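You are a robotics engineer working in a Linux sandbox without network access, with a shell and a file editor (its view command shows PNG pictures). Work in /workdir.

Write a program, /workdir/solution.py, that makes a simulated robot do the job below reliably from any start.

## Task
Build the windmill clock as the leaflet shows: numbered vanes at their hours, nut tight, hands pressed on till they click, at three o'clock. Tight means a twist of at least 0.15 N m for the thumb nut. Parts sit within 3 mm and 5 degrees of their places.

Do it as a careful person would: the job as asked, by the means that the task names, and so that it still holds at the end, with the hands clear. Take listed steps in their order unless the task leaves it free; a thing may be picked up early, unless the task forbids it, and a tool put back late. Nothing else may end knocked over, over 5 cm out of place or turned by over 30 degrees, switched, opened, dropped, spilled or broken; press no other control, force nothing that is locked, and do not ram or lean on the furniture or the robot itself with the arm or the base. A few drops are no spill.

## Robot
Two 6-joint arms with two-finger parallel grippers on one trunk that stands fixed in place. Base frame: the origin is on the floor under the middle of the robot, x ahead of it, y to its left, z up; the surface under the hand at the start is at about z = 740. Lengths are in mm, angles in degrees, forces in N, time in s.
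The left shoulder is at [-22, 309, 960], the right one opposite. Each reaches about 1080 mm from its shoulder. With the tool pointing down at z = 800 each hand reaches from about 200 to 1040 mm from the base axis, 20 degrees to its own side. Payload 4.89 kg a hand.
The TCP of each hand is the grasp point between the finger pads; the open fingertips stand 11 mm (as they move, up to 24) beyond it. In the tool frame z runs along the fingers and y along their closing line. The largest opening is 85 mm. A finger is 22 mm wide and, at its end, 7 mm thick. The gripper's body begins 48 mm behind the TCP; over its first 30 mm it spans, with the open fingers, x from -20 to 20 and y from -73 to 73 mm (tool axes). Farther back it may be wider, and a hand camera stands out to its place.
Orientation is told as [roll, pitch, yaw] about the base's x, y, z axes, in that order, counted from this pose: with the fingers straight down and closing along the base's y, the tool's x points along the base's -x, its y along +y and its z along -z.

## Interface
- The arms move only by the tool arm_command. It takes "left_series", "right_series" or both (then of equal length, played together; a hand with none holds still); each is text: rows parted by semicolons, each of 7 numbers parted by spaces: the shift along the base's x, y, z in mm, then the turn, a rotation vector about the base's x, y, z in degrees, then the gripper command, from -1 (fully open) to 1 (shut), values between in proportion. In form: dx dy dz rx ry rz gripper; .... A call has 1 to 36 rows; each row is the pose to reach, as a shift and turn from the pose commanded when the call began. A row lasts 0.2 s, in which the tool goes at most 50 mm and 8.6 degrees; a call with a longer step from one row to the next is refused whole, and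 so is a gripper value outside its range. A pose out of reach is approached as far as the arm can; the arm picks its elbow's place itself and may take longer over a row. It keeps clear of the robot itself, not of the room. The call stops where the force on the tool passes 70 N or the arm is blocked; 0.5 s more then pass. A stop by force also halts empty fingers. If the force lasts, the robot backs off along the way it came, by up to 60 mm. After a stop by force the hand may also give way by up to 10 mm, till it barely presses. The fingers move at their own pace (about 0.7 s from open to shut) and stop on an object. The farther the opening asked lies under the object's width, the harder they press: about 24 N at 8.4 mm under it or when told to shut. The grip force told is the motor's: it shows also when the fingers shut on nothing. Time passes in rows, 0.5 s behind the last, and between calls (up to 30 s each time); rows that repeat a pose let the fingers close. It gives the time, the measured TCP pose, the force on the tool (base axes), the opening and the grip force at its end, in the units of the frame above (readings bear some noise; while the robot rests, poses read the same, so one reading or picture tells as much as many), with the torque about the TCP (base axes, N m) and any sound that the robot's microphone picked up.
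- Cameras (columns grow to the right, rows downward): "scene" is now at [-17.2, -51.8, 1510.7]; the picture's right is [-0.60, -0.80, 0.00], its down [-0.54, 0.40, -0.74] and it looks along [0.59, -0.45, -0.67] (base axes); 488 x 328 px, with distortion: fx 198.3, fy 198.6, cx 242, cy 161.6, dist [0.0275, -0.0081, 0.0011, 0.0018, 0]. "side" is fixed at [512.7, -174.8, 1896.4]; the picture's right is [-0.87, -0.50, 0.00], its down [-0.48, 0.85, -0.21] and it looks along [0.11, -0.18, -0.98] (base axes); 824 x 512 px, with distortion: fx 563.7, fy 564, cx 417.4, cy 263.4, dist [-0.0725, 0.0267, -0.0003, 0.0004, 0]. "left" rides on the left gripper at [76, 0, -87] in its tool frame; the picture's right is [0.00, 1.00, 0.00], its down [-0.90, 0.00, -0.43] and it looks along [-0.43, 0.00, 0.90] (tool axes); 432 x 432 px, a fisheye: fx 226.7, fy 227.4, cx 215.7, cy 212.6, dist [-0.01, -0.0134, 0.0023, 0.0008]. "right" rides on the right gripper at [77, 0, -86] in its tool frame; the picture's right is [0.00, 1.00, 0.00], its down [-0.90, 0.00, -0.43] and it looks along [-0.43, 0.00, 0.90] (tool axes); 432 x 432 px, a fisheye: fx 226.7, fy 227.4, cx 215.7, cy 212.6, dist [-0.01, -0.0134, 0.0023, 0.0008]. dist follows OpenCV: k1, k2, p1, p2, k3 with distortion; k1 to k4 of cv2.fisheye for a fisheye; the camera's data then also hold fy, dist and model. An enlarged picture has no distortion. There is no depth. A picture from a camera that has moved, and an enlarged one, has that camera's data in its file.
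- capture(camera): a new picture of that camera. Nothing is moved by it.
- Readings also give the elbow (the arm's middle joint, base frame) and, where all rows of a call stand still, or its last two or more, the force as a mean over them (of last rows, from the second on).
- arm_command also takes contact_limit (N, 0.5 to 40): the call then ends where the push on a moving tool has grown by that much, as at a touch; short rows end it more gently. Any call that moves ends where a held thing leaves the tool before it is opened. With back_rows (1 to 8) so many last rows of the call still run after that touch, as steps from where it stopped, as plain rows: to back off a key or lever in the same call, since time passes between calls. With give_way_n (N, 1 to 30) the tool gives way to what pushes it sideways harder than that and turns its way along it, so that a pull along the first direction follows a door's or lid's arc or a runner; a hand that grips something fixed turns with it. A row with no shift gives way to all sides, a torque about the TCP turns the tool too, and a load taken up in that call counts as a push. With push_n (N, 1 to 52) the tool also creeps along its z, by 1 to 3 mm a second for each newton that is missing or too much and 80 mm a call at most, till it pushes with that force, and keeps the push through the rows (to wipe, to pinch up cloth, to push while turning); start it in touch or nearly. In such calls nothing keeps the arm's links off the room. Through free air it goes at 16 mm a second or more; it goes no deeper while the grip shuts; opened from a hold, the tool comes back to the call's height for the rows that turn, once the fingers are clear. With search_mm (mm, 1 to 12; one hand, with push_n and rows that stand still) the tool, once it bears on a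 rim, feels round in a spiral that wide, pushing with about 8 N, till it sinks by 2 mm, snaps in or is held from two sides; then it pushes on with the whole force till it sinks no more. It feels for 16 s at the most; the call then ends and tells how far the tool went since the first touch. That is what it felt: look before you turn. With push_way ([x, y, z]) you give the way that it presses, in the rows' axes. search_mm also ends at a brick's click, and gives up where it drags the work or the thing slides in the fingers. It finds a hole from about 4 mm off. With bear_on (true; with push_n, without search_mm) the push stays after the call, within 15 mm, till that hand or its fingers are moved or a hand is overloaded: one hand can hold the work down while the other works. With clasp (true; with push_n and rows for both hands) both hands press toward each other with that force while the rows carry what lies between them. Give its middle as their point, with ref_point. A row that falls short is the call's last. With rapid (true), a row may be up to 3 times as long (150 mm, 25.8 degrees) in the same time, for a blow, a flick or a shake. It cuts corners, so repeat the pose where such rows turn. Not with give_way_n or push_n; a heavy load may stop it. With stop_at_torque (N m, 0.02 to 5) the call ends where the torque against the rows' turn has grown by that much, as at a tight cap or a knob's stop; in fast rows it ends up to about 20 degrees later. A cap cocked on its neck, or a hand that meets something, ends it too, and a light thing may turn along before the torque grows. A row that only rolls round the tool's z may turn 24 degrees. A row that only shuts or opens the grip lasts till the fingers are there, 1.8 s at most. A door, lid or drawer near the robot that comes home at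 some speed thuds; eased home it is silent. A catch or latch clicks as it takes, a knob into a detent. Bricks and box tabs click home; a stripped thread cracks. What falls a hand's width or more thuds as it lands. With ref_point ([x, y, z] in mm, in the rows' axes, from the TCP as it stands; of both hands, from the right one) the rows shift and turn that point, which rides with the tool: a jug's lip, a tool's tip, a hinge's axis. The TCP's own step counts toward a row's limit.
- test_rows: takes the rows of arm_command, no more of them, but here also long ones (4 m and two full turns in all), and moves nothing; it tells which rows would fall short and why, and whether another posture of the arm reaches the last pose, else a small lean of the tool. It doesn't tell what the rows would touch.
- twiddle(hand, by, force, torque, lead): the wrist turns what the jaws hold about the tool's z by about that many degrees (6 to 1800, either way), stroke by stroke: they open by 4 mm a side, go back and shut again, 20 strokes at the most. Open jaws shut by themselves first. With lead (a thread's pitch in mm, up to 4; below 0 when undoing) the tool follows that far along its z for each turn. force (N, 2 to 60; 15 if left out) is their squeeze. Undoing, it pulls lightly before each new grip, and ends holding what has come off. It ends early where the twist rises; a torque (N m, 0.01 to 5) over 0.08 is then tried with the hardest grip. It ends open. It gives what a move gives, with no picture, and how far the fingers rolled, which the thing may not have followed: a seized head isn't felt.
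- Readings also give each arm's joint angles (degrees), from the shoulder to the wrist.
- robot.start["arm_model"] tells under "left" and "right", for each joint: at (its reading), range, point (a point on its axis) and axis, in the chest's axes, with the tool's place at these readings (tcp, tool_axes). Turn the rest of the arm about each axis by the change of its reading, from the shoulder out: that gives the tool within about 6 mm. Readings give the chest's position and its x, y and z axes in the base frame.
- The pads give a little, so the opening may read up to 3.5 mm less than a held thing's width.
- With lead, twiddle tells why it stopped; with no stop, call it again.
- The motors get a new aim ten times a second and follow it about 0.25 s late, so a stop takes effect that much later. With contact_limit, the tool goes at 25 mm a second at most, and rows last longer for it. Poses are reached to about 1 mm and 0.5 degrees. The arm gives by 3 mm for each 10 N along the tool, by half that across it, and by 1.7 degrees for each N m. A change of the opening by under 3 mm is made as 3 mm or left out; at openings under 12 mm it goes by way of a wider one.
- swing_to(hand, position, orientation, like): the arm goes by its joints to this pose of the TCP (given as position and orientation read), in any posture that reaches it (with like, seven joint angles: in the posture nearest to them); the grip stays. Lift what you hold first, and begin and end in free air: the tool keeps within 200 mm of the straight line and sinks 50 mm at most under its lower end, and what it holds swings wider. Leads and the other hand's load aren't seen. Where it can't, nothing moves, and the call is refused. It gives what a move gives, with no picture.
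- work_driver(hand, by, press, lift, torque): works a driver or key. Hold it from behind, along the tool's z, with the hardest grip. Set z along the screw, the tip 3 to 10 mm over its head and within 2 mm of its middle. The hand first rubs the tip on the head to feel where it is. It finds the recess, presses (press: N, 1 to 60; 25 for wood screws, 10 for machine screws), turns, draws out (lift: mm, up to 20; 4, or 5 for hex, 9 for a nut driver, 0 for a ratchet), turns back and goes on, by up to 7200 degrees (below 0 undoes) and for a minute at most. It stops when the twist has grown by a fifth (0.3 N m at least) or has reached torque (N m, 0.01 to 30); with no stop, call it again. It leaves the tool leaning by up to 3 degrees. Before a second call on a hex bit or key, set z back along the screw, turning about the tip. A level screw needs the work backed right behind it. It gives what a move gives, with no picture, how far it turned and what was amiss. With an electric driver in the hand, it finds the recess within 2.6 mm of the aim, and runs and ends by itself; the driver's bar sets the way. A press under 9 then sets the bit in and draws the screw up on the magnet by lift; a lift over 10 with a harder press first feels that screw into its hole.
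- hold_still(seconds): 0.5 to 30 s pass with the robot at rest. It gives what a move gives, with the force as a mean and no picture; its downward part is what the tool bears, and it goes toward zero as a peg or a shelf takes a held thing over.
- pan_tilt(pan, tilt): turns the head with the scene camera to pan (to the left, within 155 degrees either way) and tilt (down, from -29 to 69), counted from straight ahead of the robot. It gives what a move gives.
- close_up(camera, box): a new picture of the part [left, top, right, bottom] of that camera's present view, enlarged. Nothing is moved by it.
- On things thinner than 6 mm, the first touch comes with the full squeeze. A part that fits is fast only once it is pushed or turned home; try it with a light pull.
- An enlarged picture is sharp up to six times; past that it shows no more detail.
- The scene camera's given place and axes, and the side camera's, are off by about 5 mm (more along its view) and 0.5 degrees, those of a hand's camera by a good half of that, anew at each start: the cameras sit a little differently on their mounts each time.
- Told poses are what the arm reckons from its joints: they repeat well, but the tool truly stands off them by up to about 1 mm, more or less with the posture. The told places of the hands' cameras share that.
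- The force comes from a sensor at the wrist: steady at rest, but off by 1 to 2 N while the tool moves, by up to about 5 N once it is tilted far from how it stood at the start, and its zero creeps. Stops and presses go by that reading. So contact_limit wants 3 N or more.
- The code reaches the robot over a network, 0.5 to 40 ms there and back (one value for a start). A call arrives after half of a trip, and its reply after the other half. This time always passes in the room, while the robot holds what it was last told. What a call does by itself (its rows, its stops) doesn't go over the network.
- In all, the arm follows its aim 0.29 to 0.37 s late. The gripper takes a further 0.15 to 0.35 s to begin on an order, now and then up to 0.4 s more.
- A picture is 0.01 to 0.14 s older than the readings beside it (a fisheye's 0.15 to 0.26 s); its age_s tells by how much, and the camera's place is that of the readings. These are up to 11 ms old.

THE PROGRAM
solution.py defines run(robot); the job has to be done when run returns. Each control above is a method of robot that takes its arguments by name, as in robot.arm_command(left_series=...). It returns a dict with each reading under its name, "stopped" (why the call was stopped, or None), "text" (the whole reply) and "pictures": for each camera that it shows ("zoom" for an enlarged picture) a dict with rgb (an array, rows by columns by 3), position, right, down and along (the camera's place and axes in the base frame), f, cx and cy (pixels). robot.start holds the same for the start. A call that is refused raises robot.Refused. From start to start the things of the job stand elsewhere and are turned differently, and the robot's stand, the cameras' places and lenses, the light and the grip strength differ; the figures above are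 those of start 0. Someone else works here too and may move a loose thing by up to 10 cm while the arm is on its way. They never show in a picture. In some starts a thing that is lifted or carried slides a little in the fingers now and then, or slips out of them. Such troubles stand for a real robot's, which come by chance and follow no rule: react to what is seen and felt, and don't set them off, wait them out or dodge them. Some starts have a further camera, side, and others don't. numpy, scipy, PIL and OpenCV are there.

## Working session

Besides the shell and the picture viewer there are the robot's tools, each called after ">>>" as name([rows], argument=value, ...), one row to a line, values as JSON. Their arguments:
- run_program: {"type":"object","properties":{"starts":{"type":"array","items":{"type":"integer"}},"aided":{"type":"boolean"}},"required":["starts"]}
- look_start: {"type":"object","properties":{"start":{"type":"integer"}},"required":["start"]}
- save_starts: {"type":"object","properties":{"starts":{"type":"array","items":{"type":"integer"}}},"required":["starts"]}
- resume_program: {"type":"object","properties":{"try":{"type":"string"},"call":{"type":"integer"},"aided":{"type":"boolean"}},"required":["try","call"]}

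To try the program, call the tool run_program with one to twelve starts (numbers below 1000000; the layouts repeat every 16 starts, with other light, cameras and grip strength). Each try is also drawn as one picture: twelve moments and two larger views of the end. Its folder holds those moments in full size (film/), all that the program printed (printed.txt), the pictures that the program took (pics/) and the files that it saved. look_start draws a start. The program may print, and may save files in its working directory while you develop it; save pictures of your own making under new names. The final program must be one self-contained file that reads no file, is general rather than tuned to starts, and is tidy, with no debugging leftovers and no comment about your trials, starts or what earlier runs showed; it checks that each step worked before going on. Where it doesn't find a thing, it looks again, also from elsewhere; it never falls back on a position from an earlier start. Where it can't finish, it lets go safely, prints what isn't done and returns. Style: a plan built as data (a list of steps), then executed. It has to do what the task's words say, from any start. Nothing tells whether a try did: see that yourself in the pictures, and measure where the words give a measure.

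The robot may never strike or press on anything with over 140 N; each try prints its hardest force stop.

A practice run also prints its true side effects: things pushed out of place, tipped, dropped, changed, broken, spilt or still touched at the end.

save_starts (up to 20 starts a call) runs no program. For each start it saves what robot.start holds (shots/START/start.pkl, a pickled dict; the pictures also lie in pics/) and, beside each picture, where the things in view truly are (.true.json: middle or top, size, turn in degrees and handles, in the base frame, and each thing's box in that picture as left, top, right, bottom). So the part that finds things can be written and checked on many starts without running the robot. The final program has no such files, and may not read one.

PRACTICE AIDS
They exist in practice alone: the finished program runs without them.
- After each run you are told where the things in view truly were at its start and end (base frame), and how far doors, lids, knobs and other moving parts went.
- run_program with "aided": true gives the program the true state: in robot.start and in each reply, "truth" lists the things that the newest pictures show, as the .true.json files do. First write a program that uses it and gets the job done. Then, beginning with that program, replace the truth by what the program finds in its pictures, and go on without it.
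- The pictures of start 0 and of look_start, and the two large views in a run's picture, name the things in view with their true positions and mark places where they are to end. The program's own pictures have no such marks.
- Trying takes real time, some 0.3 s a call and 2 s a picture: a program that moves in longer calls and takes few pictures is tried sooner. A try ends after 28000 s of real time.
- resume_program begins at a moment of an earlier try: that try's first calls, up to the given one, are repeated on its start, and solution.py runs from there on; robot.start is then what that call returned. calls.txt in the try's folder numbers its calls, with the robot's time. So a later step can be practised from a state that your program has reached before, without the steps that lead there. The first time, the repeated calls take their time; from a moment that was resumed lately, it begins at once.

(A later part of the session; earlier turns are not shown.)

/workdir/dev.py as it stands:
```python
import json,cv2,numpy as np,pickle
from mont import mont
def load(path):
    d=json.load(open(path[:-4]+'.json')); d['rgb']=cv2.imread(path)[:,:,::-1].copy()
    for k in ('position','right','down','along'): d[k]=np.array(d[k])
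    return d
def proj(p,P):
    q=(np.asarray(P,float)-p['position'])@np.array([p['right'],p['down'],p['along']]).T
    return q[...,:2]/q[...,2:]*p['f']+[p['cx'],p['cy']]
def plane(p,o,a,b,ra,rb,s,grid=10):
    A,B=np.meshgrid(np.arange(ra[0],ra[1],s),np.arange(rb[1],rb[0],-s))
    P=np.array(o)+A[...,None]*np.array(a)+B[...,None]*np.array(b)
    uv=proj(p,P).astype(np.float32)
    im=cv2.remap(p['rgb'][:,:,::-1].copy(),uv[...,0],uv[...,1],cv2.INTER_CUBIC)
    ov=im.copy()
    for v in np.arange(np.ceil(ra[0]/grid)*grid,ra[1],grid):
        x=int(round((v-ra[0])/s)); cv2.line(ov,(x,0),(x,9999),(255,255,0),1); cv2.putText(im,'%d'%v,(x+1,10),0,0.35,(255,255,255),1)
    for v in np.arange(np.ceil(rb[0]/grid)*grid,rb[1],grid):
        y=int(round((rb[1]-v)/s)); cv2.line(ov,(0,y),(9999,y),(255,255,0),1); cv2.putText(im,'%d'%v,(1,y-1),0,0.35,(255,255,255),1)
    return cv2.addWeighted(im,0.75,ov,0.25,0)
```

```bash
cd /workdir && cat src/e_scene.py src/f_planner.py
```

```text
# ---------------------------------------------------------------- where things are

def box(centre, *half):
    """The corners of a box around a point, or around a pose's origin."""
    corners = np.array(list(itertools.product(*((-h, h) for h in half))), float)
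    return apply(centre, corners) if np.ndim(centre) == 2 else corners + centre


def around(points, margin):
    return (points[::5, None] + box(np.zeros(3), margin, margin, 0)).reshape(-1, 3)


class Scene:
    """What is known of the board, the wheel and the loose parts, and how it is found out."""

    HAND_CORNERS = np.array([(x, y, z, 1) for x, y in rectangle(25, 73) for z in (-48, -240)]
                            + [(105, y, -90, 1) for y in (-25, 25)]).T
    TRAVEL_HEIGHT = 125.0      # of the TCP over the board: the fingers clear the spindle
    FOUND = 0.55               # the least score of a part that counts as seen
    WHEEL_FOUND = 0.4
    STATIONS = [(0, -330, 0), (0, 330, 0), (0, 0, 0),      # x, y and yaw on the board, to survey from
                (40, -440, 90), (40, 440, 90), (0, -150, 90), (0, 150, 90)]

    def __init__(self, link):
        self.link, self.arms = link, [Arm(link, "right"), Arm(link, "left")]
        self.board = self.wheel = self.working = None
        self.mounted = [("plain", 12)]     # kinds and hours; the vane for twelve comes mounted
        self.loose = []
        self.leads = []                    # places at which a part went missing

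    @property
    def clock(self):
        return FRAME + joined(MODELS[kind].shape.at(seat(kind, hour)) for kind, hour in self.mounted)

    def heights(self, points, margin=0.0):
        """How high the points are over the board, widened by the margin, or over the table."""
        local = apply(inv(self.board), points)
        return local[..., 2] + BOARD_THICKNESS * (abs(local[..., :2]) > BOARD_SIZE / 2 + margin).any(-1)

    def overhang(self, tools):
        """A cost for a hand that sticks out beyond the board, where other things stand."""
        corners = (inv(self.board) @ tools @ self.HAND_CORNERS)[..., :2, :]
        behind = corners[..., 0, :].max(-1) - BOARD_SIZE[0] / 2 - 15
        beside = abs(corners[..., 1, :]).max(-1) - BOARD_SIZE[1] / 2 - 70
        return 1.5 * behind.clip(0) + 0.3 * beside.clip(0)

    def travel(self, arm, pose):
        """Moves the empty hand to the pose, once the other arm is out of the way."""
        if self.working is not arm:
            self.park(self.arms[arm is self.arms[0]])
            self.working = arm
        arm.travel(pose, self.board[2, 3] + self.TRAVEL_HEIGHT)

    def park(self, arm):
        pose = level(*arm.base[:2] + (400, 0), TABLE + 290) @ DOWN
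        if abs(difference(pose, arm.aim)).max() > 5:
            arm.travel(pose, TABLE + 200)

    def viewpoint(self, arm, target, distance, yaws, least_tilt=0):
        """The best pose from which the arm's camera looks down on the target, and its cost."""
        outward = np.cross((0, 0, -1), unit((target - arm.base) * (1, 1, 0)))
        options = list(itertools.product(range(least_tilt, 41, 10), enumerate(yaws)))
        back = shift(*-arm.lens[:3, 3] - distance * unit(np.array([-0.14, 0, 1])))
        poses = np.array([shift(*target) @ turn(*outward * tilt) @ turn(z=yaw) @ DOWN @ back
                          for tilt, (_, yaw) in options])
        costs = [tilt + 2 * rank for tilt, (rank, _) in options] + self.overhang(poses)
        costs[~arm.reaches(poses)] = np.inf
        return costs.min(), poses[costs.argmin()]

    def view(self, target, distance, yaws=None, arm=None, least_tilt=0):
        """Brings a hand's camera over the target. Returns that arm."""
        choices = []
        for each in [arm] if arm else self.arms:
            near = heading(each.aim @ DOWN) + np.array([0, 40, -40, 80, -80, 130, -130, 180])
            cost, pose = self.viewpoint(each, target, distance, near if yaws is None else yaws, least_tilt)
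            cost += 0.05 * norm(target - each.base) + 15 * (each is not self.working)
            choices.append((cost, pose, each))
        cost, pose, arm = min(choices, key=lambda choice: choice[0])
        if cost == np.inf:
            raise Trouble(f"no camera gets a view of {target.round()}")
        if not arm.calibrated:
            self.calibrate(arm)
        self.travel(arm, pose)
        return arm

    # ------------------------------------------------------------ the wheel

    def spot_wheel(self):
        """Finds the wheel roughly, from wherever the cameras are; else from other places."""
        head, plane = Camera(self.link.robot, "scene"), level(700, -100, TABLE + BOARD_THICKNESS)
        for pan in (None, 0, -45, 45):
            if pan is not None:
                self.link.call("pan_tilt", pan=pan, tilt=45)
                for arm, side in zip(self.arms, (-1, 1)):
                    arm.travel(level(450, side * (420 - abs(pan) * 4), TABLE + 330) @ DOWN, TABLE + 300)
            whole = head.picture()
            cameras = [lambda points: head.picture(whole.told, points)] + [a.picture for a in self.arms]
            for picture, closer in zip([whole, None, None], cameras):
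                for rough in sightings(self.clock, 20, [picture or closer(None)], plane, (450, 800), 4, count=3):
                    match = self.search_wheel([closer(box(rough.pose, 170, 170, 20))], rough.pose, 40)
                    if match.score > self.WHEEL_FOUND:
                        self.wheel = self.board = match.pose
                        return
        raise Trouble("the clock frame is nowhere to be seen")

    def search_wheel(self, pictures, near, reach):
        clock = self.clock
        guesses = sightings(clock, 20, pictures, near, (130 + reach, 130 + reach), 2, count=3)
        score, pose = best_of(fit(clock, shift(z=z) @ guess.pose, pictures, LEVEL, 6)
                              for guess in guesses for z in (-10, 0, 10))
        return Match(score, level(*pose[:2, 3], near[2, 3], heading(pose)))

    def find_wheel(self, arm=None):
        """Looks for the wheel around the place where it was."""
        for distance, tilt in ((300, 0), (400, 10)):
            viewer = self.view(self.wheel[:3, 3], distance, arm=arm, least_tilt=tilt)
            match = self.search_wheel([viewer.picture(box(self.wheel, 200, 240, 20))], self.wheel, 130)
            if match.score > self.WHEEL_FOUND:
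                self.wheel = match.pose
                return
        raise Trouble("the clock frame is not where it was")

    def calibrate(self, arm):
        """Finds how the camera sits on the hand, from several views of the wheel."""
        arm.calibrated = True
        try:
            self.find_wheel(arm)
            pictures = []
            for distance, yaw, tilt in ((260, 0, 0), (190, 100, 0), (210, 0, 30), (190, -100, 0)):
                yaw += arm.posture(arm.aim)[2]
                self.view(apply(self.wheel, (0, 0, 20)), distance, [yaw, yaw + 25, yaw - 25], arm, tilt)
                pictures += [arm.picture(box(self.wheel @ shift(z=20), h, h, 10)) for h in (125, 55)]
            self.adjust(arm.camera, pictures)
        except Trouble:
            arm.calibrated, arm.camera.mount = False, np.eye(4)
            raise

    def adjust(self, camera, pictures):
        clock, trials = self.clock, []
        for depth in (-12, -6, 0, 6, 12):
            camera.mount = shift(z=depth)
            trials.append((fit(clock, self.wheel, pictures[::2], LEVEL, 7, calibrate=True), camera.mount))
        match, camera.mount = max(trials, key=lambda trial: trial[0].score)
        start = level(*match.pose[:2, 3], self.wheel[2, 3], heading(match.pose))
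        wheel = fit(clock, start, pictures, LEVEL * (1, 1, 0.2, 1, 1, 1), 3, calibrate=True).pose
        if min(fit(clock, wheel, [picture], FIXED, 0).score for picture in pictures) < 0.3:
            raise Trouble(f"the {camera.name} camera could not be calibrated")
        self.wheel, self.board = wheel, shift(z=wheel[2, 3] - self.board[2, 3]) @ self.board

    def is_seated(self, kind, hour, pictures):
        """Whether the pictures show this part on its seat; the wheel's pose is taken from them anew."""
        model, place = MODELS[kind], seat(kind, hour)
        wheel = fit(self.clock, self.wheel, pictures, FLAT, 5, model.shape.at(self.wheel @ place))
        if wheel.score < self.WHEEL_FOUND:
            return False
        self.wheel = wheel.pose
        flat, free = (fit(model.shape, self.wheel @ place, pictures, slack, 3) for slack in (FLAT, FREE))
        seen = free if free.score > flat.score + 0.06 else flat
        off = abs(difference(seen.pose, self.wheel @ place))
        return seen.score > self.FOUND and (off < (2, 2, 2, 2.5, 2.5, 3 if model.symmetry == 360 else 99)).all()

    # ------------------------------------------------------------ loose parts

    def on_wheel(self, part, radius=160):
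        return norm((part.points - self.wheel[:3, 3])[:, :2], axis=1).min() < radius

    def locate(self, guess, pictures):
        """Fits a part near the guess: lying flat, else leaning on the board's edge, else on other things."""
        shape, eye, pivot = guess.model.shape, pictures[0].place[:3, 3], guess.middle
        pictures = [picture for picture in pictures if picture.shows(guess.points).mean() > 0.1] or pictures
        flat = shift(*pivot) @ turn(z=heading(guess.pose)) @ shift(*-apply(inv(guess.pose), pivot))
        crowded = self.on_wheel(guess) or any(
            not part.is_at(guess) and KDTree(part.points[:, :2]).query(guess.points[:, :2])[0].min() < 2
            for part in self.loose)

        def raised(pose, height):
            return shift(*(pivot - eye) * height / (pivot - eye)[2]) @ pose

        def resting(pose, height=0):
            for _ in range(2):
                pose = raised(pose, height - self.heights(apply(pose, shape.points)).min())
            return pose

        def tilted(*angles):
            return [shift(*pivot) @ turn(*angle * way) @ shift(*-pivot) @ flat
                    for angle in angles for way in circle(1, 8)]

        def likely(match, stage):
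            points = apply(match.pose, shape.points)
            sunk, afloat = -self.heights(points, -2.5).min(), self.heights(points, 2.5).min() * (not crowded)
            return Match(match.score - 0.04 * stage - 0.03 * max(sunk - 2, afloat - 2, 0), match.pose)

        top = self.board[2, 3] - flat[2, 3]
        stages = [(FLAT, [raised(flat, top), raised(flat, top - BOARD_THICKNESS)]),
                  (FREE, [guess.pose] + [resting(pose) for pose in tilted(8, 20, 35)])]
        if crowded:
            stages.append((FREE, [resting(pose, h) for pose in [flat] + tilted(15) for h in (10, 20, 32, 50)]))
        best = Match(0.0, guess.pose)
        for stage, (slack, starts) in enumerate(stages):
            if best.score < 0.8:
                best = best_of([best] + [likely(fit(shape, start, pictures, slack, 4), stage) for start in starts])
        kind = numeral(pictures, best.pose) if guess.model is VANE_MODEL else guess.kind
        return Part(kind or guess.kind, best.pose, best.score * bool(kind))

    def sighted(self, kind, pictures, plane, half, count):
        model = MODELS[kind]
        return [Part(kind, pose, score) for score, pose in
                sightings(model.shape, model.face, pictures, plane, half, 1.3, range(0, model.symmetry, 5), count)]

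    def recognise(self, pictures, plane, half, kinds):
        """The loose parts of these kinds that the pictures show around the plane's origin."""
        vanes = any(MODELS[kind] is VANE_MODEL for kind in kinds)
        guesses = self.sighted("plain", pictures, plane, half, 20) if vanes else []
        for kind in kinds:
            if MODELS[kind] is not VANE_MODEL:
                guesses += self.sighted(kind, pictures, plane, half, 3)
        mounted, found = [Part(kind, self.wheel @ seat(kind, hour)) for kind, hour in self.mounted], []
        for guess in sorted(guesses, key=lambda part: -part.score):
            sure = [part for part in mounted + found if part.score > 0.75]
            if guess.score > 0.45 and not any(guess.is_at(part) for part in sure):
                found.append(self.locate(guess, pictures))
        found = sorted(found, key=lambda part: -part.score)
        return [part for k, part in enumerate(found) if part.score > self.FOUND
                and not any(part.is_at(other) for other in mounted + found[:k])]

    def survey(self, x, y, yaw):
        """Notes the loose parts around this place on the board."""
        wanted = Counter(kind for _, kind, hour in PLAN if kind and (kind, hour) not in self.mounted)
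        plane, half = self.board @ level(x, y, 0, yaw), (220, 270)
        arm = self.view(plane[:3, 3], 500, heading(plane) + np.array([0, 180, 30, -30]))
        tiles = [arm.picture(box(plane @ shift(*corner), 115, 140, 0)) for corner in rectangle(105, 130)]
        edges = fit(BOARD, self.board, tiles, FLAT, 15)
        if edges.score > 0.5 and abs(y) > 250:
            self.board = edges.pose
        self.loose = [part for part in self.loose
                      if (abs(apply(inv(plane), part.middle)[:2]) > np.subtract(half, 50)).any()]
        found = self.recognise(tiles, plane, half, list(wanted))
        found += [part for part in self.loose if not any(part.is_at(other) for other in found)]
        found.sort(key=lambda part: -part.score)
        self.loose = [part for k, part in enumerate(found)
                      if [other.kind for other in found[:k]].count(part.kind) < wanted[part.kind]]

    def examine(self, part, arm):
        """Looks at a loose part from the hand over it. Returns it as it is now, or None if it is gone."""
        pictures = [arm.picture(around(part.points, 18))]
        seen = self.locate(part, pictures)
        if seen.score < 0.7:
            plane = level(*part.middle[:2], part.pose[2, 3])
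            others = [self.locate(guess, pictures) for guess in self.sighted(part.kind, pictures, plane, (80, 80), 3)]
            seen = max([seen] + [other for other in others if norm(other.middle - part.middle) < 30],
                       key=lambda each: each.score)
        self.loose.remove(part)
        if seen.score < self.FOUND:
            self.leads.append(part.middle)
            return None
        self.loose = [other for other in self.loose if not other.is_at(seen)] + [seen]
        return seen

    def find(self, kind):
        """Follows the leads, then searches the whole board, until a loose part of this kind is known."""
        while self.leads:
            self.survey(*apply(inv(self.board), self.leads.pop())[:2], 0)
        for station in self.STATIONS:
            if any(part.kind == kind for part in self.loose):
                return
            self.survey(*station)
        if not any(part.kind == kind for part in self.loose):
            raise Trouble(f"no {kind} is to be seen")


# ---------------------------------------------------------------- how to hold and where to put

RELEASE = 9            # the fingers open by this much to let a part go


def cheapest(costs, allowed):
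    """The index of the least finite cost that is allowed, or None."""
    for flat in np.argsort(costs, axis=None)[:np.isfinite(costs).sum()]:
        index = np.unravel_index(flat, costs.shape)
        if allowed(*index):
            return index
    return None


class Planner:
    """Chooses parts, arms and grasps, places to set a part down, and the way there."""

    RELAY = 70.0       # the cost of setting a part down on its way and taking it anew
    LIFT = 35.0

    def __init__(self, scene):
        self.scene = scene
        self.failures = []     # tool poses at which a grasp went wrong

    def obstacles(self, but=None):
        scene = self.scene
        clock = apply(scene.wheel, np.vstack([scene.clock.points, (0, 0, SPINDLE_TOP)]))
        return np.vstack([clock] + [part.points for part in scene.loose if part is not but])

    def efforts(self, tools, lift):
        """What the tool poses cost each arm; infinite if they, or the poses lift higher, are out of reach."""
        cost = self.scene.overhang(tools) + 0.2 * lean(tools)
        return np.array([np.where(arm.reaches(tools) & arm.reaches(shift(z=lift) @ tools), cost, np.inf)
                         for arm in self.scene.arms])

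    def is_clear(self, tool, widths, obstacles):
        """Whether the hand keeps off the obstacles and the ground at these openings."""
        near = apply(inv(tool), obstacles[norm(obstacles - tool[:3, 3], axis=1) < 170])
        return (CAMERA_HOUSING.clearance(near) > 8
                and self.scene.heights(apply(tool, CAMERA_HOUSING.points), 10).min() > 15
                and all(self.scene.heights(apply(tool, gripper(width).points), 1.5).min() > -0.3
                        and gripper(width).clearance(near) > 1.0 for width in widths))

    def seats(self, kind, hour):
        """The poses in which the part is at its place."""
        return np.array([self.scene.wheel @ seat(kind, hour) @ turn(z=yaw)
                         for yaw in range(0, 360, MODELS[kind].symmetry)])

    def seating(self, kind, hour, tools):
        """The tool poses at the seats for these tools in the part's frame, and their costs by arm."""
        poses = self.seats(kind, hour)[:, None] @ tools
        costs = self.efforts(poses, MODELS[kind].rise)
        return poses, np.where(lean(poses) <= MODELS[kind].most_lean, costs, np.inf)

    def choose(self, kind, hour):
        """The part, arm and grasp that are best for this place, and its seat, or None if it needs a relay."""
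        scene, model = self.scene, MODELS[kind]
        parts = [part for part in scene.loose if part.kind == kind]
        picks = np.array([part.pose for part in parts])[:, None] @ model.tools
        puts, put_costs = self.seating(kind, hour, model.tools)
        costs = self.efforts(picks, self.LIFT) + model.costs
        costs += np.array([6 * (arm is not scene.working) for arm in scene.arms])[:, None, None]
        costs += np.array([0.02 * norm(part.middle - puts[0, 0, :3, 3]) - 100 * scene.on_wheel(part, 120)
                           for part in parts])[:, None]
        for failed in self.failures:
            costs += 12 * (norm((picks - failed)[..., :3, :] * (40, 40, 40, 1), axis=(-2, -1)) < 14)
        costs = costs[:, :, None] + np.insert(put_costs, len(puts), self.RELAY, axis=1)[:, None]
        obstacles = [self.obstacles(but=part) for part in parts]

        @functools.lru_cache(None)
        def can_pick(p, g):
            return self.is_clear(picks[p, g], (model.grasps[g].width, model.grasps[g].opening), obstacles[p])

        def allowed(_, p, s, g):
            width = model.grasps[g].width
            return can_pick(p, g) and (s == len(puts) or self.is_clear(puts[s, g], [width + RELEASE], obstacles[p]))

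        choice = cheapest(costs, allowed)
        if choice is None:
            raise Trouble(f"no {kind} can be grasped where it lies")
        a, p, s, g = choice
        return parts[p], scene.arms[a], model.grasps[g], s < len(puts)

    def best_seat(self, load):
        """The seat that the arm comes to most easily with its load."""
        _, costs = self.seating(load.kind, load.hour, inv(load.hold)[None])
        seats = self.seats(load.kind, load.hour)
        turns = [abs(wrapped(heading(each) - heading(load.pose))) for each in seats]
        return seats[np.argmin(costs[self.scene.arms.index(load.arm), :, 0].clip(0, 1e3) + 0.02 * np.array(turns))]

    def free_spot(self, load):
        """A free place on the board where the load can be set down, and taken anew for its seat."""
        scene, model, tool = self.scene, MODELS[load.kind], load.stance @ inv(load.hold)
        middle = Part(load.kind, np.eye(4)).middle * (1, 1, 0)
        spots = np.array([level(x, y, 0, yaw) @ shift(*-middle) for x in range(-140, 141, 20)
                          for y in range(-420, 421, 20) for yaw in range(0, 360, 30)])
        outlines = model.shape.points[::4] @ spots[:, :2, :3].transpose(0, 2, 1) + spots[:, None, :2, 3]
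        costs = self.efforts(scene.board @ spots @ tool, self.LIFT)[scene.arms.index(load.arm)]
        usable = np.isfinite(costs) & (abs(outlines) < BOARD_SIZE / 2 - 8).all(axis=(1, 2))
        obstacles = apply(inv(scene.board), self.obstacles())[:, :2]
        room = KDTree(obstacles).query(outlines[usable], distance_upper_bound=30)[0].min(1).clip(0, 30)
        spots, costs = scene.board @ spots[usable][room > 8], (costs[usable] + 2 * (30 - room))[room > 8]
        costs += 0.02 * norm(spots[:, :3, 3] - load.pose[:3, 3], axis=1)
        plain = abs(model.tools[:, 2, 1]) < 0.01
        seating = self.seating(load.kind, load.hour, model.tools[plain])[1].min(1) + model.costs[plain]
        onward = self.efforts(spots[:, None] @ model.tools[plain], self.LIFT) + seating[:, None]
        width, obstacles = round(load.arm.width), self.obstacles()
        choice = cheapest(costs + onward.min(axis=(0, 2), initial=2 * self.RELAY),
                          lambda k: self.is_clear(spots[k] @ tool, [width + RELEASE], obstacles))
        if choice is None:
            raise Trouble(f"there is no room to set the {load.kind} down")
        return spots[choice]

    def route(self, load, target):
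        """Tool poses up to the target that keep the load low, yet clear of all that it passes over."""
        arm, obstacles = load.arm, self.obstacles()
        tree = KDTree(obstacles[:, :2])
        moving = np.vstack([apply(load.hold, MODELS[load.kind].shape.points[::2]),
                            gripper(round(arm.width)).points[::2], CAMERA_HOUSING.points])
        line, lifts = [arm.aim] + arm.line(arm.aim, target, 25), []
        for pose in line:
            points = apply(pose, moving)
            floors = [obstacles[near, 2].max(initial=self.scene.board[2, 3] + 10)
                      for near in tree.query_ball_point(points[:, :2], 26)]
            lifts.append(pose[2, 3] + max((np.array(floors) + 9 - points[:, 2]).max(), 0))
        heights = [max(lifts[max(k - 1, 0):k + 2]) for k in range(len(line))]
        return [arm.within_reach(shift(z=z - pose[2, 3]) @ pose) for pose, z in zip(line, heights)] + [target]
```

```bash
cd /workdir && cat src/g_job.py; cat exp/dev.py; cat mk.sh; cat exp/x1.py; cat lab.py
```

```text
# ---------------------------------------------------------------- the work

class Load:
    """A part in an arm's fingers, meant for this hour; hold is its pose in the tool frame."""

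    def __init__(self, arm, kind, hour, hold):
        self.arm, self.kind, self.hour, self.hold, self.width = arm, kind, hour, hold, arm.width

    @property
    def pose(self):
        return self.arm.pose @ self.hold

    @property
    def stance(self):
        """The part's pose as it first touches flat ground, with the fingertips level."""
        tool = inv(self.hold)
        closing = tool[:3, 1]
        levelled = turn(*unit(np.cross((0, 0, 1), closing)) * np.degrees(np.arcsin(closing[2])))
        points = np.vstack([MODELS[self.kind].shape.points, apply(tool, gripper(round(self.width)).points)])
        return shift(z=-apply(levelled, points)[:, 2].min()) @ levelled

    @property
    def is_lost(self):
        return self.arm.width < 0.55 * self.width


class Job:
    """The steps of the plan and the moves that they are made of."""

    TRIES = 7
    STANDOFF = 45.0    # the hand looks at a part from this far before its grasp

    def __init__(self, robot):
        self.link = Link(robot)
        self.scene = Scene(self.link)
        self.planner = Planner(self.scene)
        self.load = None

    # ------------------------------------------------------------ taking and carrying

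    def approach(self, kind, hour):
        """Brings open fingers over a part of this kind, until it is seen to lie as was thought."""
        for _ in range(6):
            self.scene.find(kind)
            part, arm, grasp, direct = self.planner.choose(kind, hour)
            if not arm.calibrated:
                self.scene.calibrate(arm)
            arm.opening = grasp.opening
            self.scene.travel(arm, arm.within_reach(part.pose @ grasp.tool @ shift(z=-self.STANDOFF)))
            seen = self.scene.examine(part, arm)
            if seen and seen.kind == kind and abs(difference(seen.pose, part.pose)).max() < 2.5:
                return seen, arm, grasp, direct
        raise Trouble(f"the {kind} is not seen well enough to be grasped")

    def take(self, kind, hour):
        """Picks up a part of this kind. Tells whether the grasp is fit for its seat."""
        part, arm, grasp, direct = self.approach(kind, hour)
        tool = part.pose @ grasp.tool
        arm.move(tool @ shift(z=-24))
        arm.move(tool, step=5, contact_limit=7)
        if norm(difference(tool, arm.pose)[:3]) < 3:
            arm.set_opening(0)
        if abs(arm.width - grasp.width) > 4:
            self.planner.failures.append(tool)
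            arm.set_opening(grasp.opening)
            arm.move(arm.within_reach(tool @ shift(z=-self.STANDOFF)))
            raise Trouble(f"the fingers did not get hold of the {kind}")
        self.scene.loose.remove(part)
        self.load = Load(arm, kind, hour, inv(arm.pose) @ part.pose)
        return direct

    def carry(self, pose):
        """Brings the load to this pose."""
        load = self.load
        if load.arm.move(*self.planner.route(load, pose @ inv(load.hold))) or load.is_lost:
            raise Trouble(f"the {load.kind} slipped or met something on its way")

    def measure_load(self, also=np.empty((0, 3))):
        """Finds how the load sits in the fingers. Returns the picture, which also shows these points."""
        load, shape = self.load, MODELS[self.load.kind].shape
        points = apply(load.pose, shape.points)
        pictures = [load.arm.picture(np.vstack([around(points, 8), also]))]
        match = fit(shape, load.pose, pictures, FLAT, 5)
        if match.score < 0.8:
            slid = [load.arm.pose @ shift(x, 0, z) @ turn(y=pitch) @ load.hold
                    for x in (0, -8, 8) for z in (0, 4) for pitch in (0, -12, 12)]
            other = best_of(fit(shape, guess, pictures, FREE, 5) for guess in slid)
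            match = other if other.score > match.score + 0.06 else match
        if match.score < 0.45:
            raise Trouble(f"the {load.kind} is not seen in the fingers")
        load.hold = inv(load.arm.pose) @ match.pose
        return pictures

    def let_go(self):
        """Opens the fingers and draws back. Returns the part as it should lie now."""
        load, self.load = self.load, None
        part, arm = Part(load.kind, load.pose), load.arm
        arm.set_opening(max(arm.width, load.width) + RELEASE)
        arm.move(arm.aim @ shift(z=-15), arm.within_reach(arm.aim @ shift(z=-self.STANDOFF)))
        return part

    def set_down(self):
        """Lays the load on a free place of the board."""
        load, spot = self.load, self.planner.free_spot(self.load)
        self.carry(shift(z=18) @ spot @ load.stance)
        load.arm.move(shift(z=-6) @ spot @ load.stance @ inv(load.hold), step=3, contact_limit=4)
        self.let_go()
        self.scene.loose.append(Part(load.kind, spot))

    # ------------------------------------------------------------ seating

    def bring(self, kind, hour):
        """Fetches a part and lines it up over its seat. Returns the seat in the wheel's frame."""
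        for _ in range(4):
            if self.take(kind, hour):
                goal = inv(self.scene.wheel) @ self.planner.best_seat(self.load)
                self.carry(self.scene.wheel @ shift(z=MODELS[kind].rise) @ goal)
                self.line_up(goal)
                return goal
            self.set_down()
        raise Trouble(f"the {kind} cannot be brought to its place")

    def line_up(self, goal):
        """Holds the load right over its seat, by pictures that show both."""
        scene, load, model = self.scene, self.load, MODELS[self.load.kind]
        for _ in range(4):
            pictures = self.measure_load(box(scene.wheel @ shift(z=20), 60, 60, 0))
            wheel = fit(scene.clock, scene.wheel, pictures, FLAT, 5, model.shape.at(load.pose))
            if wheel.score < scene.WHEEL_FOUND:
                raise Trouble("the wheel is not where it was")
            scene.wheel = wheel.pose
            tool = scene.wheel @ shift(z=model.rise) @ goal @ inv(load.hold)
            if not load.arm.reaches(tool, 2, 174) or lean(tool) > model.most_lean + 4:
                raise Trouble(f"the {load.kind} sits askew in the fingers")
            if abs(difference(tool, load.arm.pose)).max() < 1.5:
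                return
            load.arm.move(tool)
        raise Trouble(f"the {load.kind} does not stay in line with its place")

    def lower(self, goal, force):
        """Lowers the load on to its seat until it bears. Returns how high over the seat it is."""
        load, seated = self.load, self.scene.wheel @ goal
        tool = seated @ inv(load.hold)
        load.arm.move(shift(z=load.pose[2, 3] - seated[2, 3] - 1) @ tool, shift(z=-1.5) @ tool,
                      step=3, contact_limit=force)
        if load.is_lost:
            raise Trouble(f"the {load.kind} slipped out of the fingers")
        return load.pose[2, 3] - seated[2, 3]

    def settle(self, goal, leeway):
        """Lowers the load to within the leeway of its seat, lining it up anew if it catches."""
        for _ in range(3):
            if self.lower(goal, 9) < leeway:
                return
            self.load.arm.move(self.scene.wheel @ shift(z=MODELS[self.load.kind].rise) @ goal @ inv(self.load.hold))
            self.line_up(goal)
        raise Trouble(f"the {self.load.kind} does not go down on its place")

    def release(self):
        """Lets go of the load and notes it as mounted if it is seen on its seat."""
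        scene, arm, hour = self.scene, self.load.arm, self.load.hour
        part = self.let_go()
        pictures = [arm.picture(np.vstack([around(part.points, 10), box(scene.wheel @ shift(z=20), 60, 60, 0)]))]
        if not scene.is_seated(part.kind, hour, pictures):
            scene.loose.append(part)
            raise Trouble(f"the {part.kind} does not sit on its place")
        scene.mounted.append((part.kind, hour))

    # ------------------------------------------------------------ the steps

    def look_round(self, *_):
        self.scene.spot_wheel()
        for station in self.scene.STATIONS[:2]:
            self.scene.survey(*station)

    def check_clock(self, *_):
        pass

    def set_vane(self, kind, hour):
        self.settle(self.bring(kind, hour), 6.0)
        self.release()

    def set_cover(self, kind, hour):
        self.settle(self.bring(kind, hour), 12.0)
        self.release()

    def start_nut(self, kind, hour):
        self.bring(kind, hour)
        raise SystemExit

    # ------------------------------------------------------------ going through the plan

    def free_hand(self):
        if self.load and self.load.is_lost:
            self.scene.leads.append(self.let_go().middle)
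        elif self.load:
            self.set_down()

    def recover(self):
        """Frees the hand after a step went wrong, and takes a fresh look at the wheel."""
        self.free_hand()
        if self.scene.wheel is not None:
            self.scene.find_wheel()

    def attempt(self, step):
        """Tries a step until it has worked, or too often."""
        for attempt in range(self.TRIES):
            try:
                if attempt:
                    self.recover()
                getattr(self, step.action)(step.kind, step.hour)
                return True
            except Trouble as trouble:
                print(f"{describe(step)}: {trouble}")
        return False

    def withdraw(self):
        """Lets go of what is still held and takes both hands clear of the work."""
        for move in (self.free_hand, *(functools.partial(self.scene.park, arm) for arm in self.scene.arms)):
            try:
                move()
            except Trouble as trouble:
                print(f"withdrawing: {trouble}")


def describe(step):
    return step.action.replace("_", " ") + (f" ({step.kind} at {step.hour})" if step.kind else "")


def run(robot):
    job, steps = Job(robot), list(PLAN)
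    while steps and job.attempt(steps[0]):
        steps.pop(0)
    job.withdraw()
    print("Not done: " + ", ".join(map(describe, steps)) if steps else "The clock is built.")


# ======================= development harness (not part of the solution)
import time as _time, pickle as _pickle, traceback as _tb, sys as _sys, json as _json, os as _os
_LOG=open('log.txt','w',buffering=1); _META=[]; _STATES={}; _T0=_time.time()
def ps(T): return '[%.1f %.1f %.1f | yaw %.1f lean %.1f]'%(*T[:3,3],heading(T),lean(T))
def pd(v): return '('+' '.join('%.1f'%x for x in v)+')'
def log(*a): print(*a,file=_LOG)
class Spy:
    def __init__(s, robot, n=0):
        s._r=robot; s.start=robot.start; s.Refused=robot.Refused; s.last=robot.start; s.n=n
    def __getattr__(s, name):
        f=getattr(s._r,name)
        def call(**kw):
            fr=_sys._getframe(1); names=[]
            while fr and len(names)<40: names.append(fr.f_code.co_name); fr=fr.f_back
            tag='<'.join([n for n in names if n not in ('call','follow','move','picture','<lambda>','<listcomp>','wrapper','travel','<genexpr>')][:2])
            try: r=f(**kw)
            except s.Refused as e: log('REFUSED',name,tag,e); raise
            s.n+=1
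            if name in ('close_up','capture'):
                d=dict(list(r['pictures'].values())[0]); d.pop('rgb'); c=kw['camera']; d.update(cam=c,tag=tag,box=kw.get('box'),call=s.n)
                if c in ('left','right'):
                    spin=Rotation.from_euler('xyz',s.last[c+'_orientation'],degrees=True).as_matrix()
                    d.update(tool=rigid(spin,s.last[c+'_position'])@DOWN,width=s.last[c+'_width'])
                    d['mount']=[a.camera.mount for a in _JOB.scene.arms if a.side==c][0]
                    d.update(wheel=_JOB.scene.wheel,board=_JOB.scene.board,mounted=list(_JOB.scene.mounted),loose=[(p.kind,p.pose) for p in _JOB.scene.loose],
                             load=_JOB.load and (_JOB.load.kind,_JOB.load.hold))
                _META.append(d); log('#%d'%s.n,'pic',c,tag)
            else:
                s.last=r; h=kw.get('hand') or ('left' if 'left_series' in kw else 'right' if 'right_series' in kw else (_JOB.scene.working.side if _JOB.scene.working else 'right'))
                opts={k:v for k,v in kw.items() if not k.endswith('series') and k!='hand'}
                if name!='hold_still' or r.get('heard') or r['stopped'] or 'nut' in tag or 'press' in tag:
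                    log('#%d'%s.n,'t%.0f/%.0f'%(r['t'],_time.time()-_T0),name[:4],h[0],tag,opts or '',pd(r[h+'_position']),pd(r[h+'_orientation']),'w',r[h+'_width'],'F',pd(r.get(h+'_mean force',r[h+'_wrist_force'])),'Mz',r[h+'_torque'][2],
                        r.get('heard') or '',('STOP '+r['stopped'][:150]) if r['stopped'] else '')
                extra=[l for l in r['text'].split('\n') if not any(l.startswith(k) for k in ('left','right','t:','chest','head','heard','stopped'))]
                if extra and any(extra): log('   text:',' / '.join(extra)[:500])
            return r
        return call
_fit=fit
def fit(shape,guess,pictures,slack,reach,others=Shape(),calibrate=False):
    m=_fit(shape,guess,pictures,slack,reach,others,calibrate); who=_sys._getframe(1).f_code.co_name
    if who=='<genexpr>': who=_sys._getframe(2).f_code.co_name
    if who in ('measure_load','line_up','is_seated','survey','check_clock'): log('     fit',who,len(shape.points),'%.2f'%m.score,ps(m.pose),pd(difference(m.pose,guess)))
    return m
def _wrap(cls,name,show):
    f=getattr(cls,name)
    def wrapper(self,*a,**k):
        t=_time.process_time(); r=f(self,*a,**k); log('  ==',name,show(self,a,r),'cpu %.1f'%(_time.process_time()-t)); return r
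    setattr(cls,name,wrapper)
_wrap(Scene,'survey',lambda s,a,r:(a,[(p.kind,ps(p.pose),round(p.score,2)) for p in s.loose]))
_wrap(Scene,'examine',lambda s,a,r:r and (r.kind,ps(r.pose),round(r.score,2),pd(difference(r.pose,a[0].pose))))
_wrap(Scene,'calibrate',lambda s,a,r:(ps(s.wheel),pd(difference(a[0].camera.mount,np.eye(4)))))
_wrap(Scene,'find_wheel',lambda s,a,r:ps(s.wheel))
_wrap(Planner,'choose',lambda s,a,r:(a,ps(r[0].pose),r[1].side,ps(r[2].tool),r[2].cost,r[2].width,r[2].opening,r[3]))
_wrap(Planner,'free_spot',lambda s,a,r:ps(r))
_wrap(Job,'lower',lambda s,a,r:'%.1f'%r)
def _state(job):
    S=job.scene
    return dict(wheel=S.wheel,board=S.board,mounted=list(S.mounted),loose=[(p.kind,p.pose,p.score) for p in S.loose],leads=list(S.leads),working=S.working and S.working.side,
        arms={a.side:dict(aim=a.aim,opening=a.opening,mount=a.camera.mount,calibrated=a.calibrated) for a in S.arms},
        load=job.load and (job.load.arm.side,job.load.kind,job.load.hour,job.load.hold))
def _restore(job,st):
    S=job.scene; A={a.side:a for a in S.arms}
    S.wheel,S.board,S.mounted,S.leads,S.working=st['wheel'],st['board'],st['mounted'],st['leads'],A.get(st['working'])
    S.loose=[Part(*p) for p in st['loose']]
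    for k,v in st['arms'].items(): a=A[k]; a.aim,a.opening,a.camera.mount,a.calibrated=v['aim'],v['opening'],v['mount'],v['calibrated']
    if st['load']: job.load=Load(A[st['load'][0]],*st['load'][1:])
def checkpoint(job,index):
    spy=job.link.robot; _STATES[spy.n]=dict(_state(job),index=index,reading={k:v for k,v in spy.last.items() if k!='pictures'})
    _pickle.dump(dict(states=_STATES,meta=_META,start=spy.start),open('dev.pkl','wb'))
STOP_AT=None; RESUME=None; EXPERIMENT=None
def run(robot):
    global _JOB
    index=0
    if RESUME:
        old=_pickle.load(open('/workdir/runs/%s/dev.pkl'%RESUME[0],'rb')); st=old['states'][RESUME[1]]
        spy=Spy(robot,RESUME[1]); spy.start=old['start']; job=_JOB=Job(spy); spy.last=job.link.reading=st['reading']; _restore(job,st); index=st['index']
    else:
        spy=Spy(robot); job=_JOB=Job(spy)
    try:
        if EXPERIMENT: EXPERIMENT(job)
        else:
            while index<len(PLAN) and PLAN[index].action!=STOP_AT:
                checkpoint(job,index); log('STEP',index,describe(PLAN[index]),'call',spy.n)
                if not job.attempt(PLAN[index]): break
                index+=1
            checkpoint(job,index); log('END',index,'call',spy.n)
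            if index==len(PLAN) or PLAN[index].action!=STOP_AT: job.withdraw()
    except BaseException: print(_tb.format_exc()[-700:]); log(_tb.format_exc())
    checkpoint(job,index) if spy.n not in _STATES else None
    print('reached step',index,'of',len(PLAN),'calls',spy.n,'t',spy.last['t'],'real',int(_time.time()-_T0))
_print=print
def print(*a,**k):
    _print(*a,**k)
    if 'file' not in k: _print('PRINT',*a,file=_LOG)
#!/bin/bash
# mk.sh            -> final solution ; mk.sh dev 'python lines' [file] -> with harness
cd /workdir
cat src/[a-g]_*.py > solution.py
if [ "$1" = dev ]; then cat exp/dev.py >> solution.py; [ -n "$3" ] && cat "$3" >> solution.py; echo "$2" >> solution.py; fi
python3 -m py_compile solution.py && wc -l solution.py
def EXPERIMENT(job):
    S=job.scene; arm=S.arms[0]
    part=min(S.loose,key=lambda p:norm(p.middle[:2]-(750,-312)))
    for pitch,mode in [(18,'A'),(18,'B'),(18,'C'),(12,'A'),(24,'B'),(30,'A'),(30,'B'),(42,'A'),(42,'B')]:
        yaw,p=(0,-pitch) if pitch<=18 else (180,pitch)
        g=level(24,0,0,yaw)@shift(z=1.3+11*np.sin(np.radians(pitch)))@turn(y=p)@DOWN@shift(z=-fingertip(40))
        if not arm.reaches(part.pose@g):
            log('unreachable',pitch,arm.posture(part.pose@g)); 
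            if pitch>30: continue
            g=level(24,0,0,0)@shift(z=1.3+11*np.sin(np.radians(pitch)))@turn(y=-pitch)@DOWN@shift(z=-fingertip(40))
        arm.opening=54; S.travel(arm,part.pose@g@shift(z=-45)); part=S.examine(part,arm); tool=part.pose@g
        arm.move(tool,step=8); z0=arm.pose[2,3]
        if mode=='A': arm.set_opening(0)
        if mode=='B': arm.opening=0; arm.follow([shift(z=-0.1*k)@tool for k in range(1,7)])
        if mode=='C': arm.set_opening(37)
        z1=arm.pose[2,3]; w=arm.width; F=arm.read('wrist_force'); gf=arm.read('grasp_force')
        job.load=Load(arm,'plain',1,inv(arm.pose)@part.pose); h0=job.load.hold
        arm.move(shift(z=30)@tool)
        def meas():
            pics=[arm.picture(around(apply(job.load.pose,VANE.points),8))]
            m=_fit(VANE,arm.pose@h0,pics,FREE,5); return '%.2f %s'%(m.score,pd(difference(m.pose,arm.pose@h0)))
        a=meas(); w1=arm.width
        arm.move(shift(z=-4)@tool,step=3,contact_limit=9); arm.move(shift(z=30)@tool); b=meas()
        print(pitch,mode,'rise %.1f'%(z1-z0),'w',w,w1,arm.width,'F',F,gf,'|',a,'|',b)
        arm.move(shift(z=-1)@tool,step=3,contact_limit=4); job.let_go()
import pickle,json,time,glob,sys
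from mont import mont
def load(*names):
    g={}
    exec(compile(''.join(open(f'/workdir/src/{n}.py').read() for n in names),'sol','exec'),g); return g
globals().update({k:v for k,v in load('a_head','b_shapes','c_vision').items() if not k.startswith('__')})
class Cam:
    def __init__(s,mount=np.eye(4)): s.mount=mount
def pic(d,cam):
    hand=gripper(d['width']).at(d['tool']) if 'tool' in d else Shape()
    p=Picture(d,cam,hand); p.rgb=d['rgb']; return p
def overlay(p,items,k=2,others=Shape()):
    im=cv2.resize(p.rgb[:,:,::-1],None,fx=k,fy=k,interpolation=cv2.INTER_CUBIC)
    for shape,pose in items:
        P,_=shape.edges(apply(inv(pose),p.place[:3,3])); P=apply(pose,P); P=P[p.shows(P)&~others.hides(P,p.place[:3,3])]
        for u in p.project(P): cv2.circle(im,(int((u[0]*k+(k-1)/2)*16),int((u[1]*k+(k-1)/2)*16)),14,(0,255,0),-1,cv2.LINE_AA,4)
    return im
def ps(T): return '[%.1f %.1f %.1f | yaw %.1f lean %.1f]'%(*T[:3,3],heading(T),lean(T))
G=load('a_head','b_shapes','c_vision','d_arm','e_scene','f_planner','g_job'); globals().update({k:v for k,v in G.items() if not k.startswith('__')})
class FakeRobot:
    def __init__(s,n): s.start=pickle.load(open(f'/workdir/shots/{n%16}/start.pkl','rb'))
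def truth(n):
    T={}
    for f in glob.glob(f'/workdir/shots/{n%16}/pics/*.true.json'):
        for t in json.load(open(f))['things']: T[(t['name'],tuple(t['centre']))]=t
    return list(T.values())
NAMES={'plain vane':'plain','number three vane':'III','number six vane':'VI','number nine vane':'IX','hub cover':'cover','thumb nut':'nut','hour hand':'hour hand','minute hand':'minute hand'}
def rundata(run): return pickle.load(open(f'/workdir/runs/{run}/dev.pkl','rb'))
def runpic(run,call,D=None):
    D=D or rundata(run); d=dict([m for m in D['meta'] if m['call']==call][0])
    files=sorted(glob.glob(f'/workdir/runs/{run}/pics/*_zoom.png'),key=lambda f:int(f.split('/')[-1].split('_')[0]))[-len(D['meta']):]
    d['rgb']=cv2.imread(files[[m['call'] for m in D['meta']].index(call)])[:,:,::-1].copy()
    p=pic(d,Cam(d.get('mount',np.eye(4)))); p.d=d; return p
def clock_of(mounted): return FRAME+joined(MODELS[k].shape.at(seat(k,h)) for k,h in mounted)
def sheet(ims,cols=3,size=520,out='/workdir/tmp/a.png'):
    ims=[cv2.copyMakeBorder(cv2.resize(i,None,fx=size/max(i.shape[:2]),fy=size/max(i.shape[:2]),interpolation=cv2.INTER_AREA),0,size,0,size,0)[:size,:size] for i in ims]
    ims+=[0*ims[0]]*(-len(ims)%cols)
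    cv2.imwrite(out,np.vstack([np.hstack(ims[k:k+cols]) for k in range(0,len(ims),cols)]))
def auto(p,k=2):
    d=p.d; items=[]; others=Shape()
    if d.get('load'): items.append((MODELS[d['load'][0]].shape,d['tool']@d['load'][1])); others=items[0][0].at(items[0][1])
    im=overlay(p,items+[(MODELS[k_].shape,T) for k_,T in d['loose']],k)
    im2=overlay(p,[(clock_of(d['mounted']),d['wheel'])],k,others)
    m=(im2[...,1]>200)&(im2[...,0]<80)&(im2[...,2]<80); im[m]=(255,255,0)
    return im
```

```bash
cd /workdir && ls; ls start0 start0/pics; ls runs | tail -30; grep -n "^STEP\|^END" runs/018_start2/log.txt | tail -5; tail -40 runs/018_start2/log.txt | cut -c1-260
```

```text
__pycache__
dev.py
exp
lab.py
meas.py
meas2.py
mk.sh
mont.py
pics
runs
shots
show.py
solution.py
src
start0
tmp
start0:
pics

start0/pics:
000_left.json
000_left.png
000_right.json
000_right.png
000_scene.json
000_scene.png
000_side.json
000_side.png
004_start8
005_start8
006_start8
007_start8
008_start8
009_start8
010_start8
011_start8
012_start13
012_start14
012_start3
012_start8
013_start8
014_start8
015_start0
015_start13
016_start1
016_start10
016_start2
016_start4
016_start5
016_start6
016_start7
016_start9
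017_start9
018_start0
018_start2
018_start6
018_start9
019_start9
262:STEP 10 set vane (plain at 10) call 205
283:STEP 11 set vane (plain at 11) call 220
317:STEP 12 check clock call 246
318:STEP 13 set cover (cover at 12) call 246
343:END 14 call 264
#239 t386/569 arm_ l carry<bring  (876.6 88.3 810.3) (-0.4 0.1 29.8) w 39.6 F (-0.2 0.0 -0.2) Mz 0.01  
#241 pic left measure_load<line_up
     fit measure_load 264 0.82 [863.9 80.4 786.7 | yaw 29.5 lean 0.2] (-0.1 -0.5 -0.0 -0.0 0.0 -0.3)
     fit line_up 4338 0.74 [785.1 35.3 749.1 | yaw -0.1 lean 0.0] (0.3 0.5 -0.0 -0.0 0.0 0.0)
#242 t389/579 arm_ l lower<settle {'contact_limit': 9} (877.2 88.9 792.8) (-0.3 0.1 30.3) w 39.6 F (-0.7 -0.2 4.5) Mz 0.01  
  == lower 0.0 cpu 0.0
#243 t391/584 arm_ l set_opening<let_go  (877.2 88.9 792.8) (-0.3 0.1 30.3) w 49.2 F (-0.1 -0.2 0.6) Mz 0.01  
#244 t392/585 arm_ l let_go<release  (877.4 88.7 836.2) (-0.4 0.1 30.3) w 49.2 F (-0.4 -0.3 -0.4) Mz -0.01  
#246 pic left release<set_vane
     fit is_seated 4338 0.72 [785.3 35.3 749.1 | yaw -0.1 lean 0.0] (0.2 -0.0 -0.0 -0.0 0.0 0.0)
     fit is_seated 264 0.93 [864.9 81.2 769.0 | yaw 30.3 lean 0.0] (-0.1 0.0 -0.0 -0.0 0.0 0.4)
     fit is_seated 264 0.94 [865.0 81.3 768.6 | yaw 30.3 lean 0.7] (-0.1 0.2 -0.4 0.6 0.4 0.4)
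STEP 12 check clock call 246
STEP 13 set cover (cover at 12) call 246
  == choose (('cover', 12), '[844.3 -215.0 749.8 | yaw 8.5 lean 0.0]', 'right', '[0.0 0.0 28.8 | yaw 30.0 lean 0.0]', 0.0, 40, 56, np.True_) cpu 0.0
#247 t398/592 arm_ l park<approach  (459.1 419.3 1029.4) (-0.3 -0.1 -0.2) w 49.2 F (-0.4 -0.3 -0.2) Mz -0.01  
#248 t403/597 arm_ r approach<take  (844.1 -214.6 823.3) (0.1 -0.4 -141.7) w 55.9 F (-0.6 0.0 0.9) Mz -0.03  
#250 pic right examine<approach
  == examine ('cover', '[844.0 -214.8 749.7 | yaw 6.6 lean 0.3]', np.float64(0.73), '(-0.3 0.2 -0.1 -0.3 0.0 -1.9)') cpu 0.3
#251 t405/600 arm_ r take<bring  (843.5 -214.8 802.2) (0.3 -0.2 -143.7) w 55.9 F (-0.4 -0.1 0.9) Mz -0.01  
#252 t407/602 arm_ r take<bring {'contact_limit': 7} (843.7 -214.6 778.4) (0.3 -0.2 -143.7) w 55.9 F (-0.8 0.0 1.0) Mz -0.02  
#253 t409/608 arm_ r set_opening<take  (843.7 -214.6 778.5) (0.3 -0.2 -143.7) w 38.0 F (-0.7 0.1 1.1) Mz -0.02  
#254 t412/615 arm_ r carry<bring  (784.2 35.2 859.4) (0.2 0.0 -120.8) w 38.0 F (-0.6 -0.3 0.6) Mz -0.01  
#256 pic right measure_load<line_up
     fit measure_load 292 0.17 [786.5 37.2 830.7 | yaw 20.0 lean 0.1] (1.7 2.0 0.0 0.0 -0.0 -9.5)
     fit line_up 4602 0.74 [784.7 34.4 749.1 | yaw -0.1 lean 0.0] (-0.6 -0.9 0.0 0.0 -0.0 -0.0)
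#257 t414/619 arm_ r line_up<bring  (783.4 35.2 863.3) (0.2 0.0 -115.7) w 38.0 F (-0.4 -0.2 0.0) Mz -0.01  
#259 pic right measure_load<line_up
     fit measure_load 292 0.63 [784.2 35.0 830.8 | yaw 31.0 lean 0.1] (0.0 -0.1 0.0 0.0 0.0 1.5)
     fit line_up 4602 0.73 [784.6 34.3 749.1 | yaw -0.1 lean 0.0] (-0.1 -0.1 0.0 -0.0 0.0 0.0)
#260 t420/635 arm_ r lower<settle {'contact_limit': 9} (784.1 35.1 811.4) (0.1 0.0 -117.0) w 38.0 F (-0.1 -0.3 5.3) Mz -0.04  
  == lower 0.9 cpu 0.0
#261 t422/640 arm_ r set_opening<let_go  (784.1 35.1 811.4) (0.2 0.0 -117.0) w 47.1 F (-0.5 0.1 1.3) Mz -0.03  
#262 t423/642 arm_ r let_go<release  (783.7 34.9 854.2) (0.2 0.0 -117.0) w 47.1 F (-0.1 0.3 0.5) Mz -0.02  
#264 pic right release<set_cover
     fit is_seated 4602 0.72 [785.0 34.2 749.1 | yaw -0.1 lean 0.0] (0.3 -0.1 0.0 -0.0 0.0 -0.0)
     fit is_seated 292 0.54 [784.8 34.4 778.1 | yaw -3.2 lean 0.0] (-0.2 0.2 0.0 0.0 0.0 -3.1)
     fit is_seated 292 0.66 [785.0 34.8 779.0 | yaw -5.1 lean 0.4] (-0.0 0.6 0.9 0.1 0.3 -5.0)
END 14 call 264
PRINT reached step 14 of 19 calls 264 t 424.3 real 644
```

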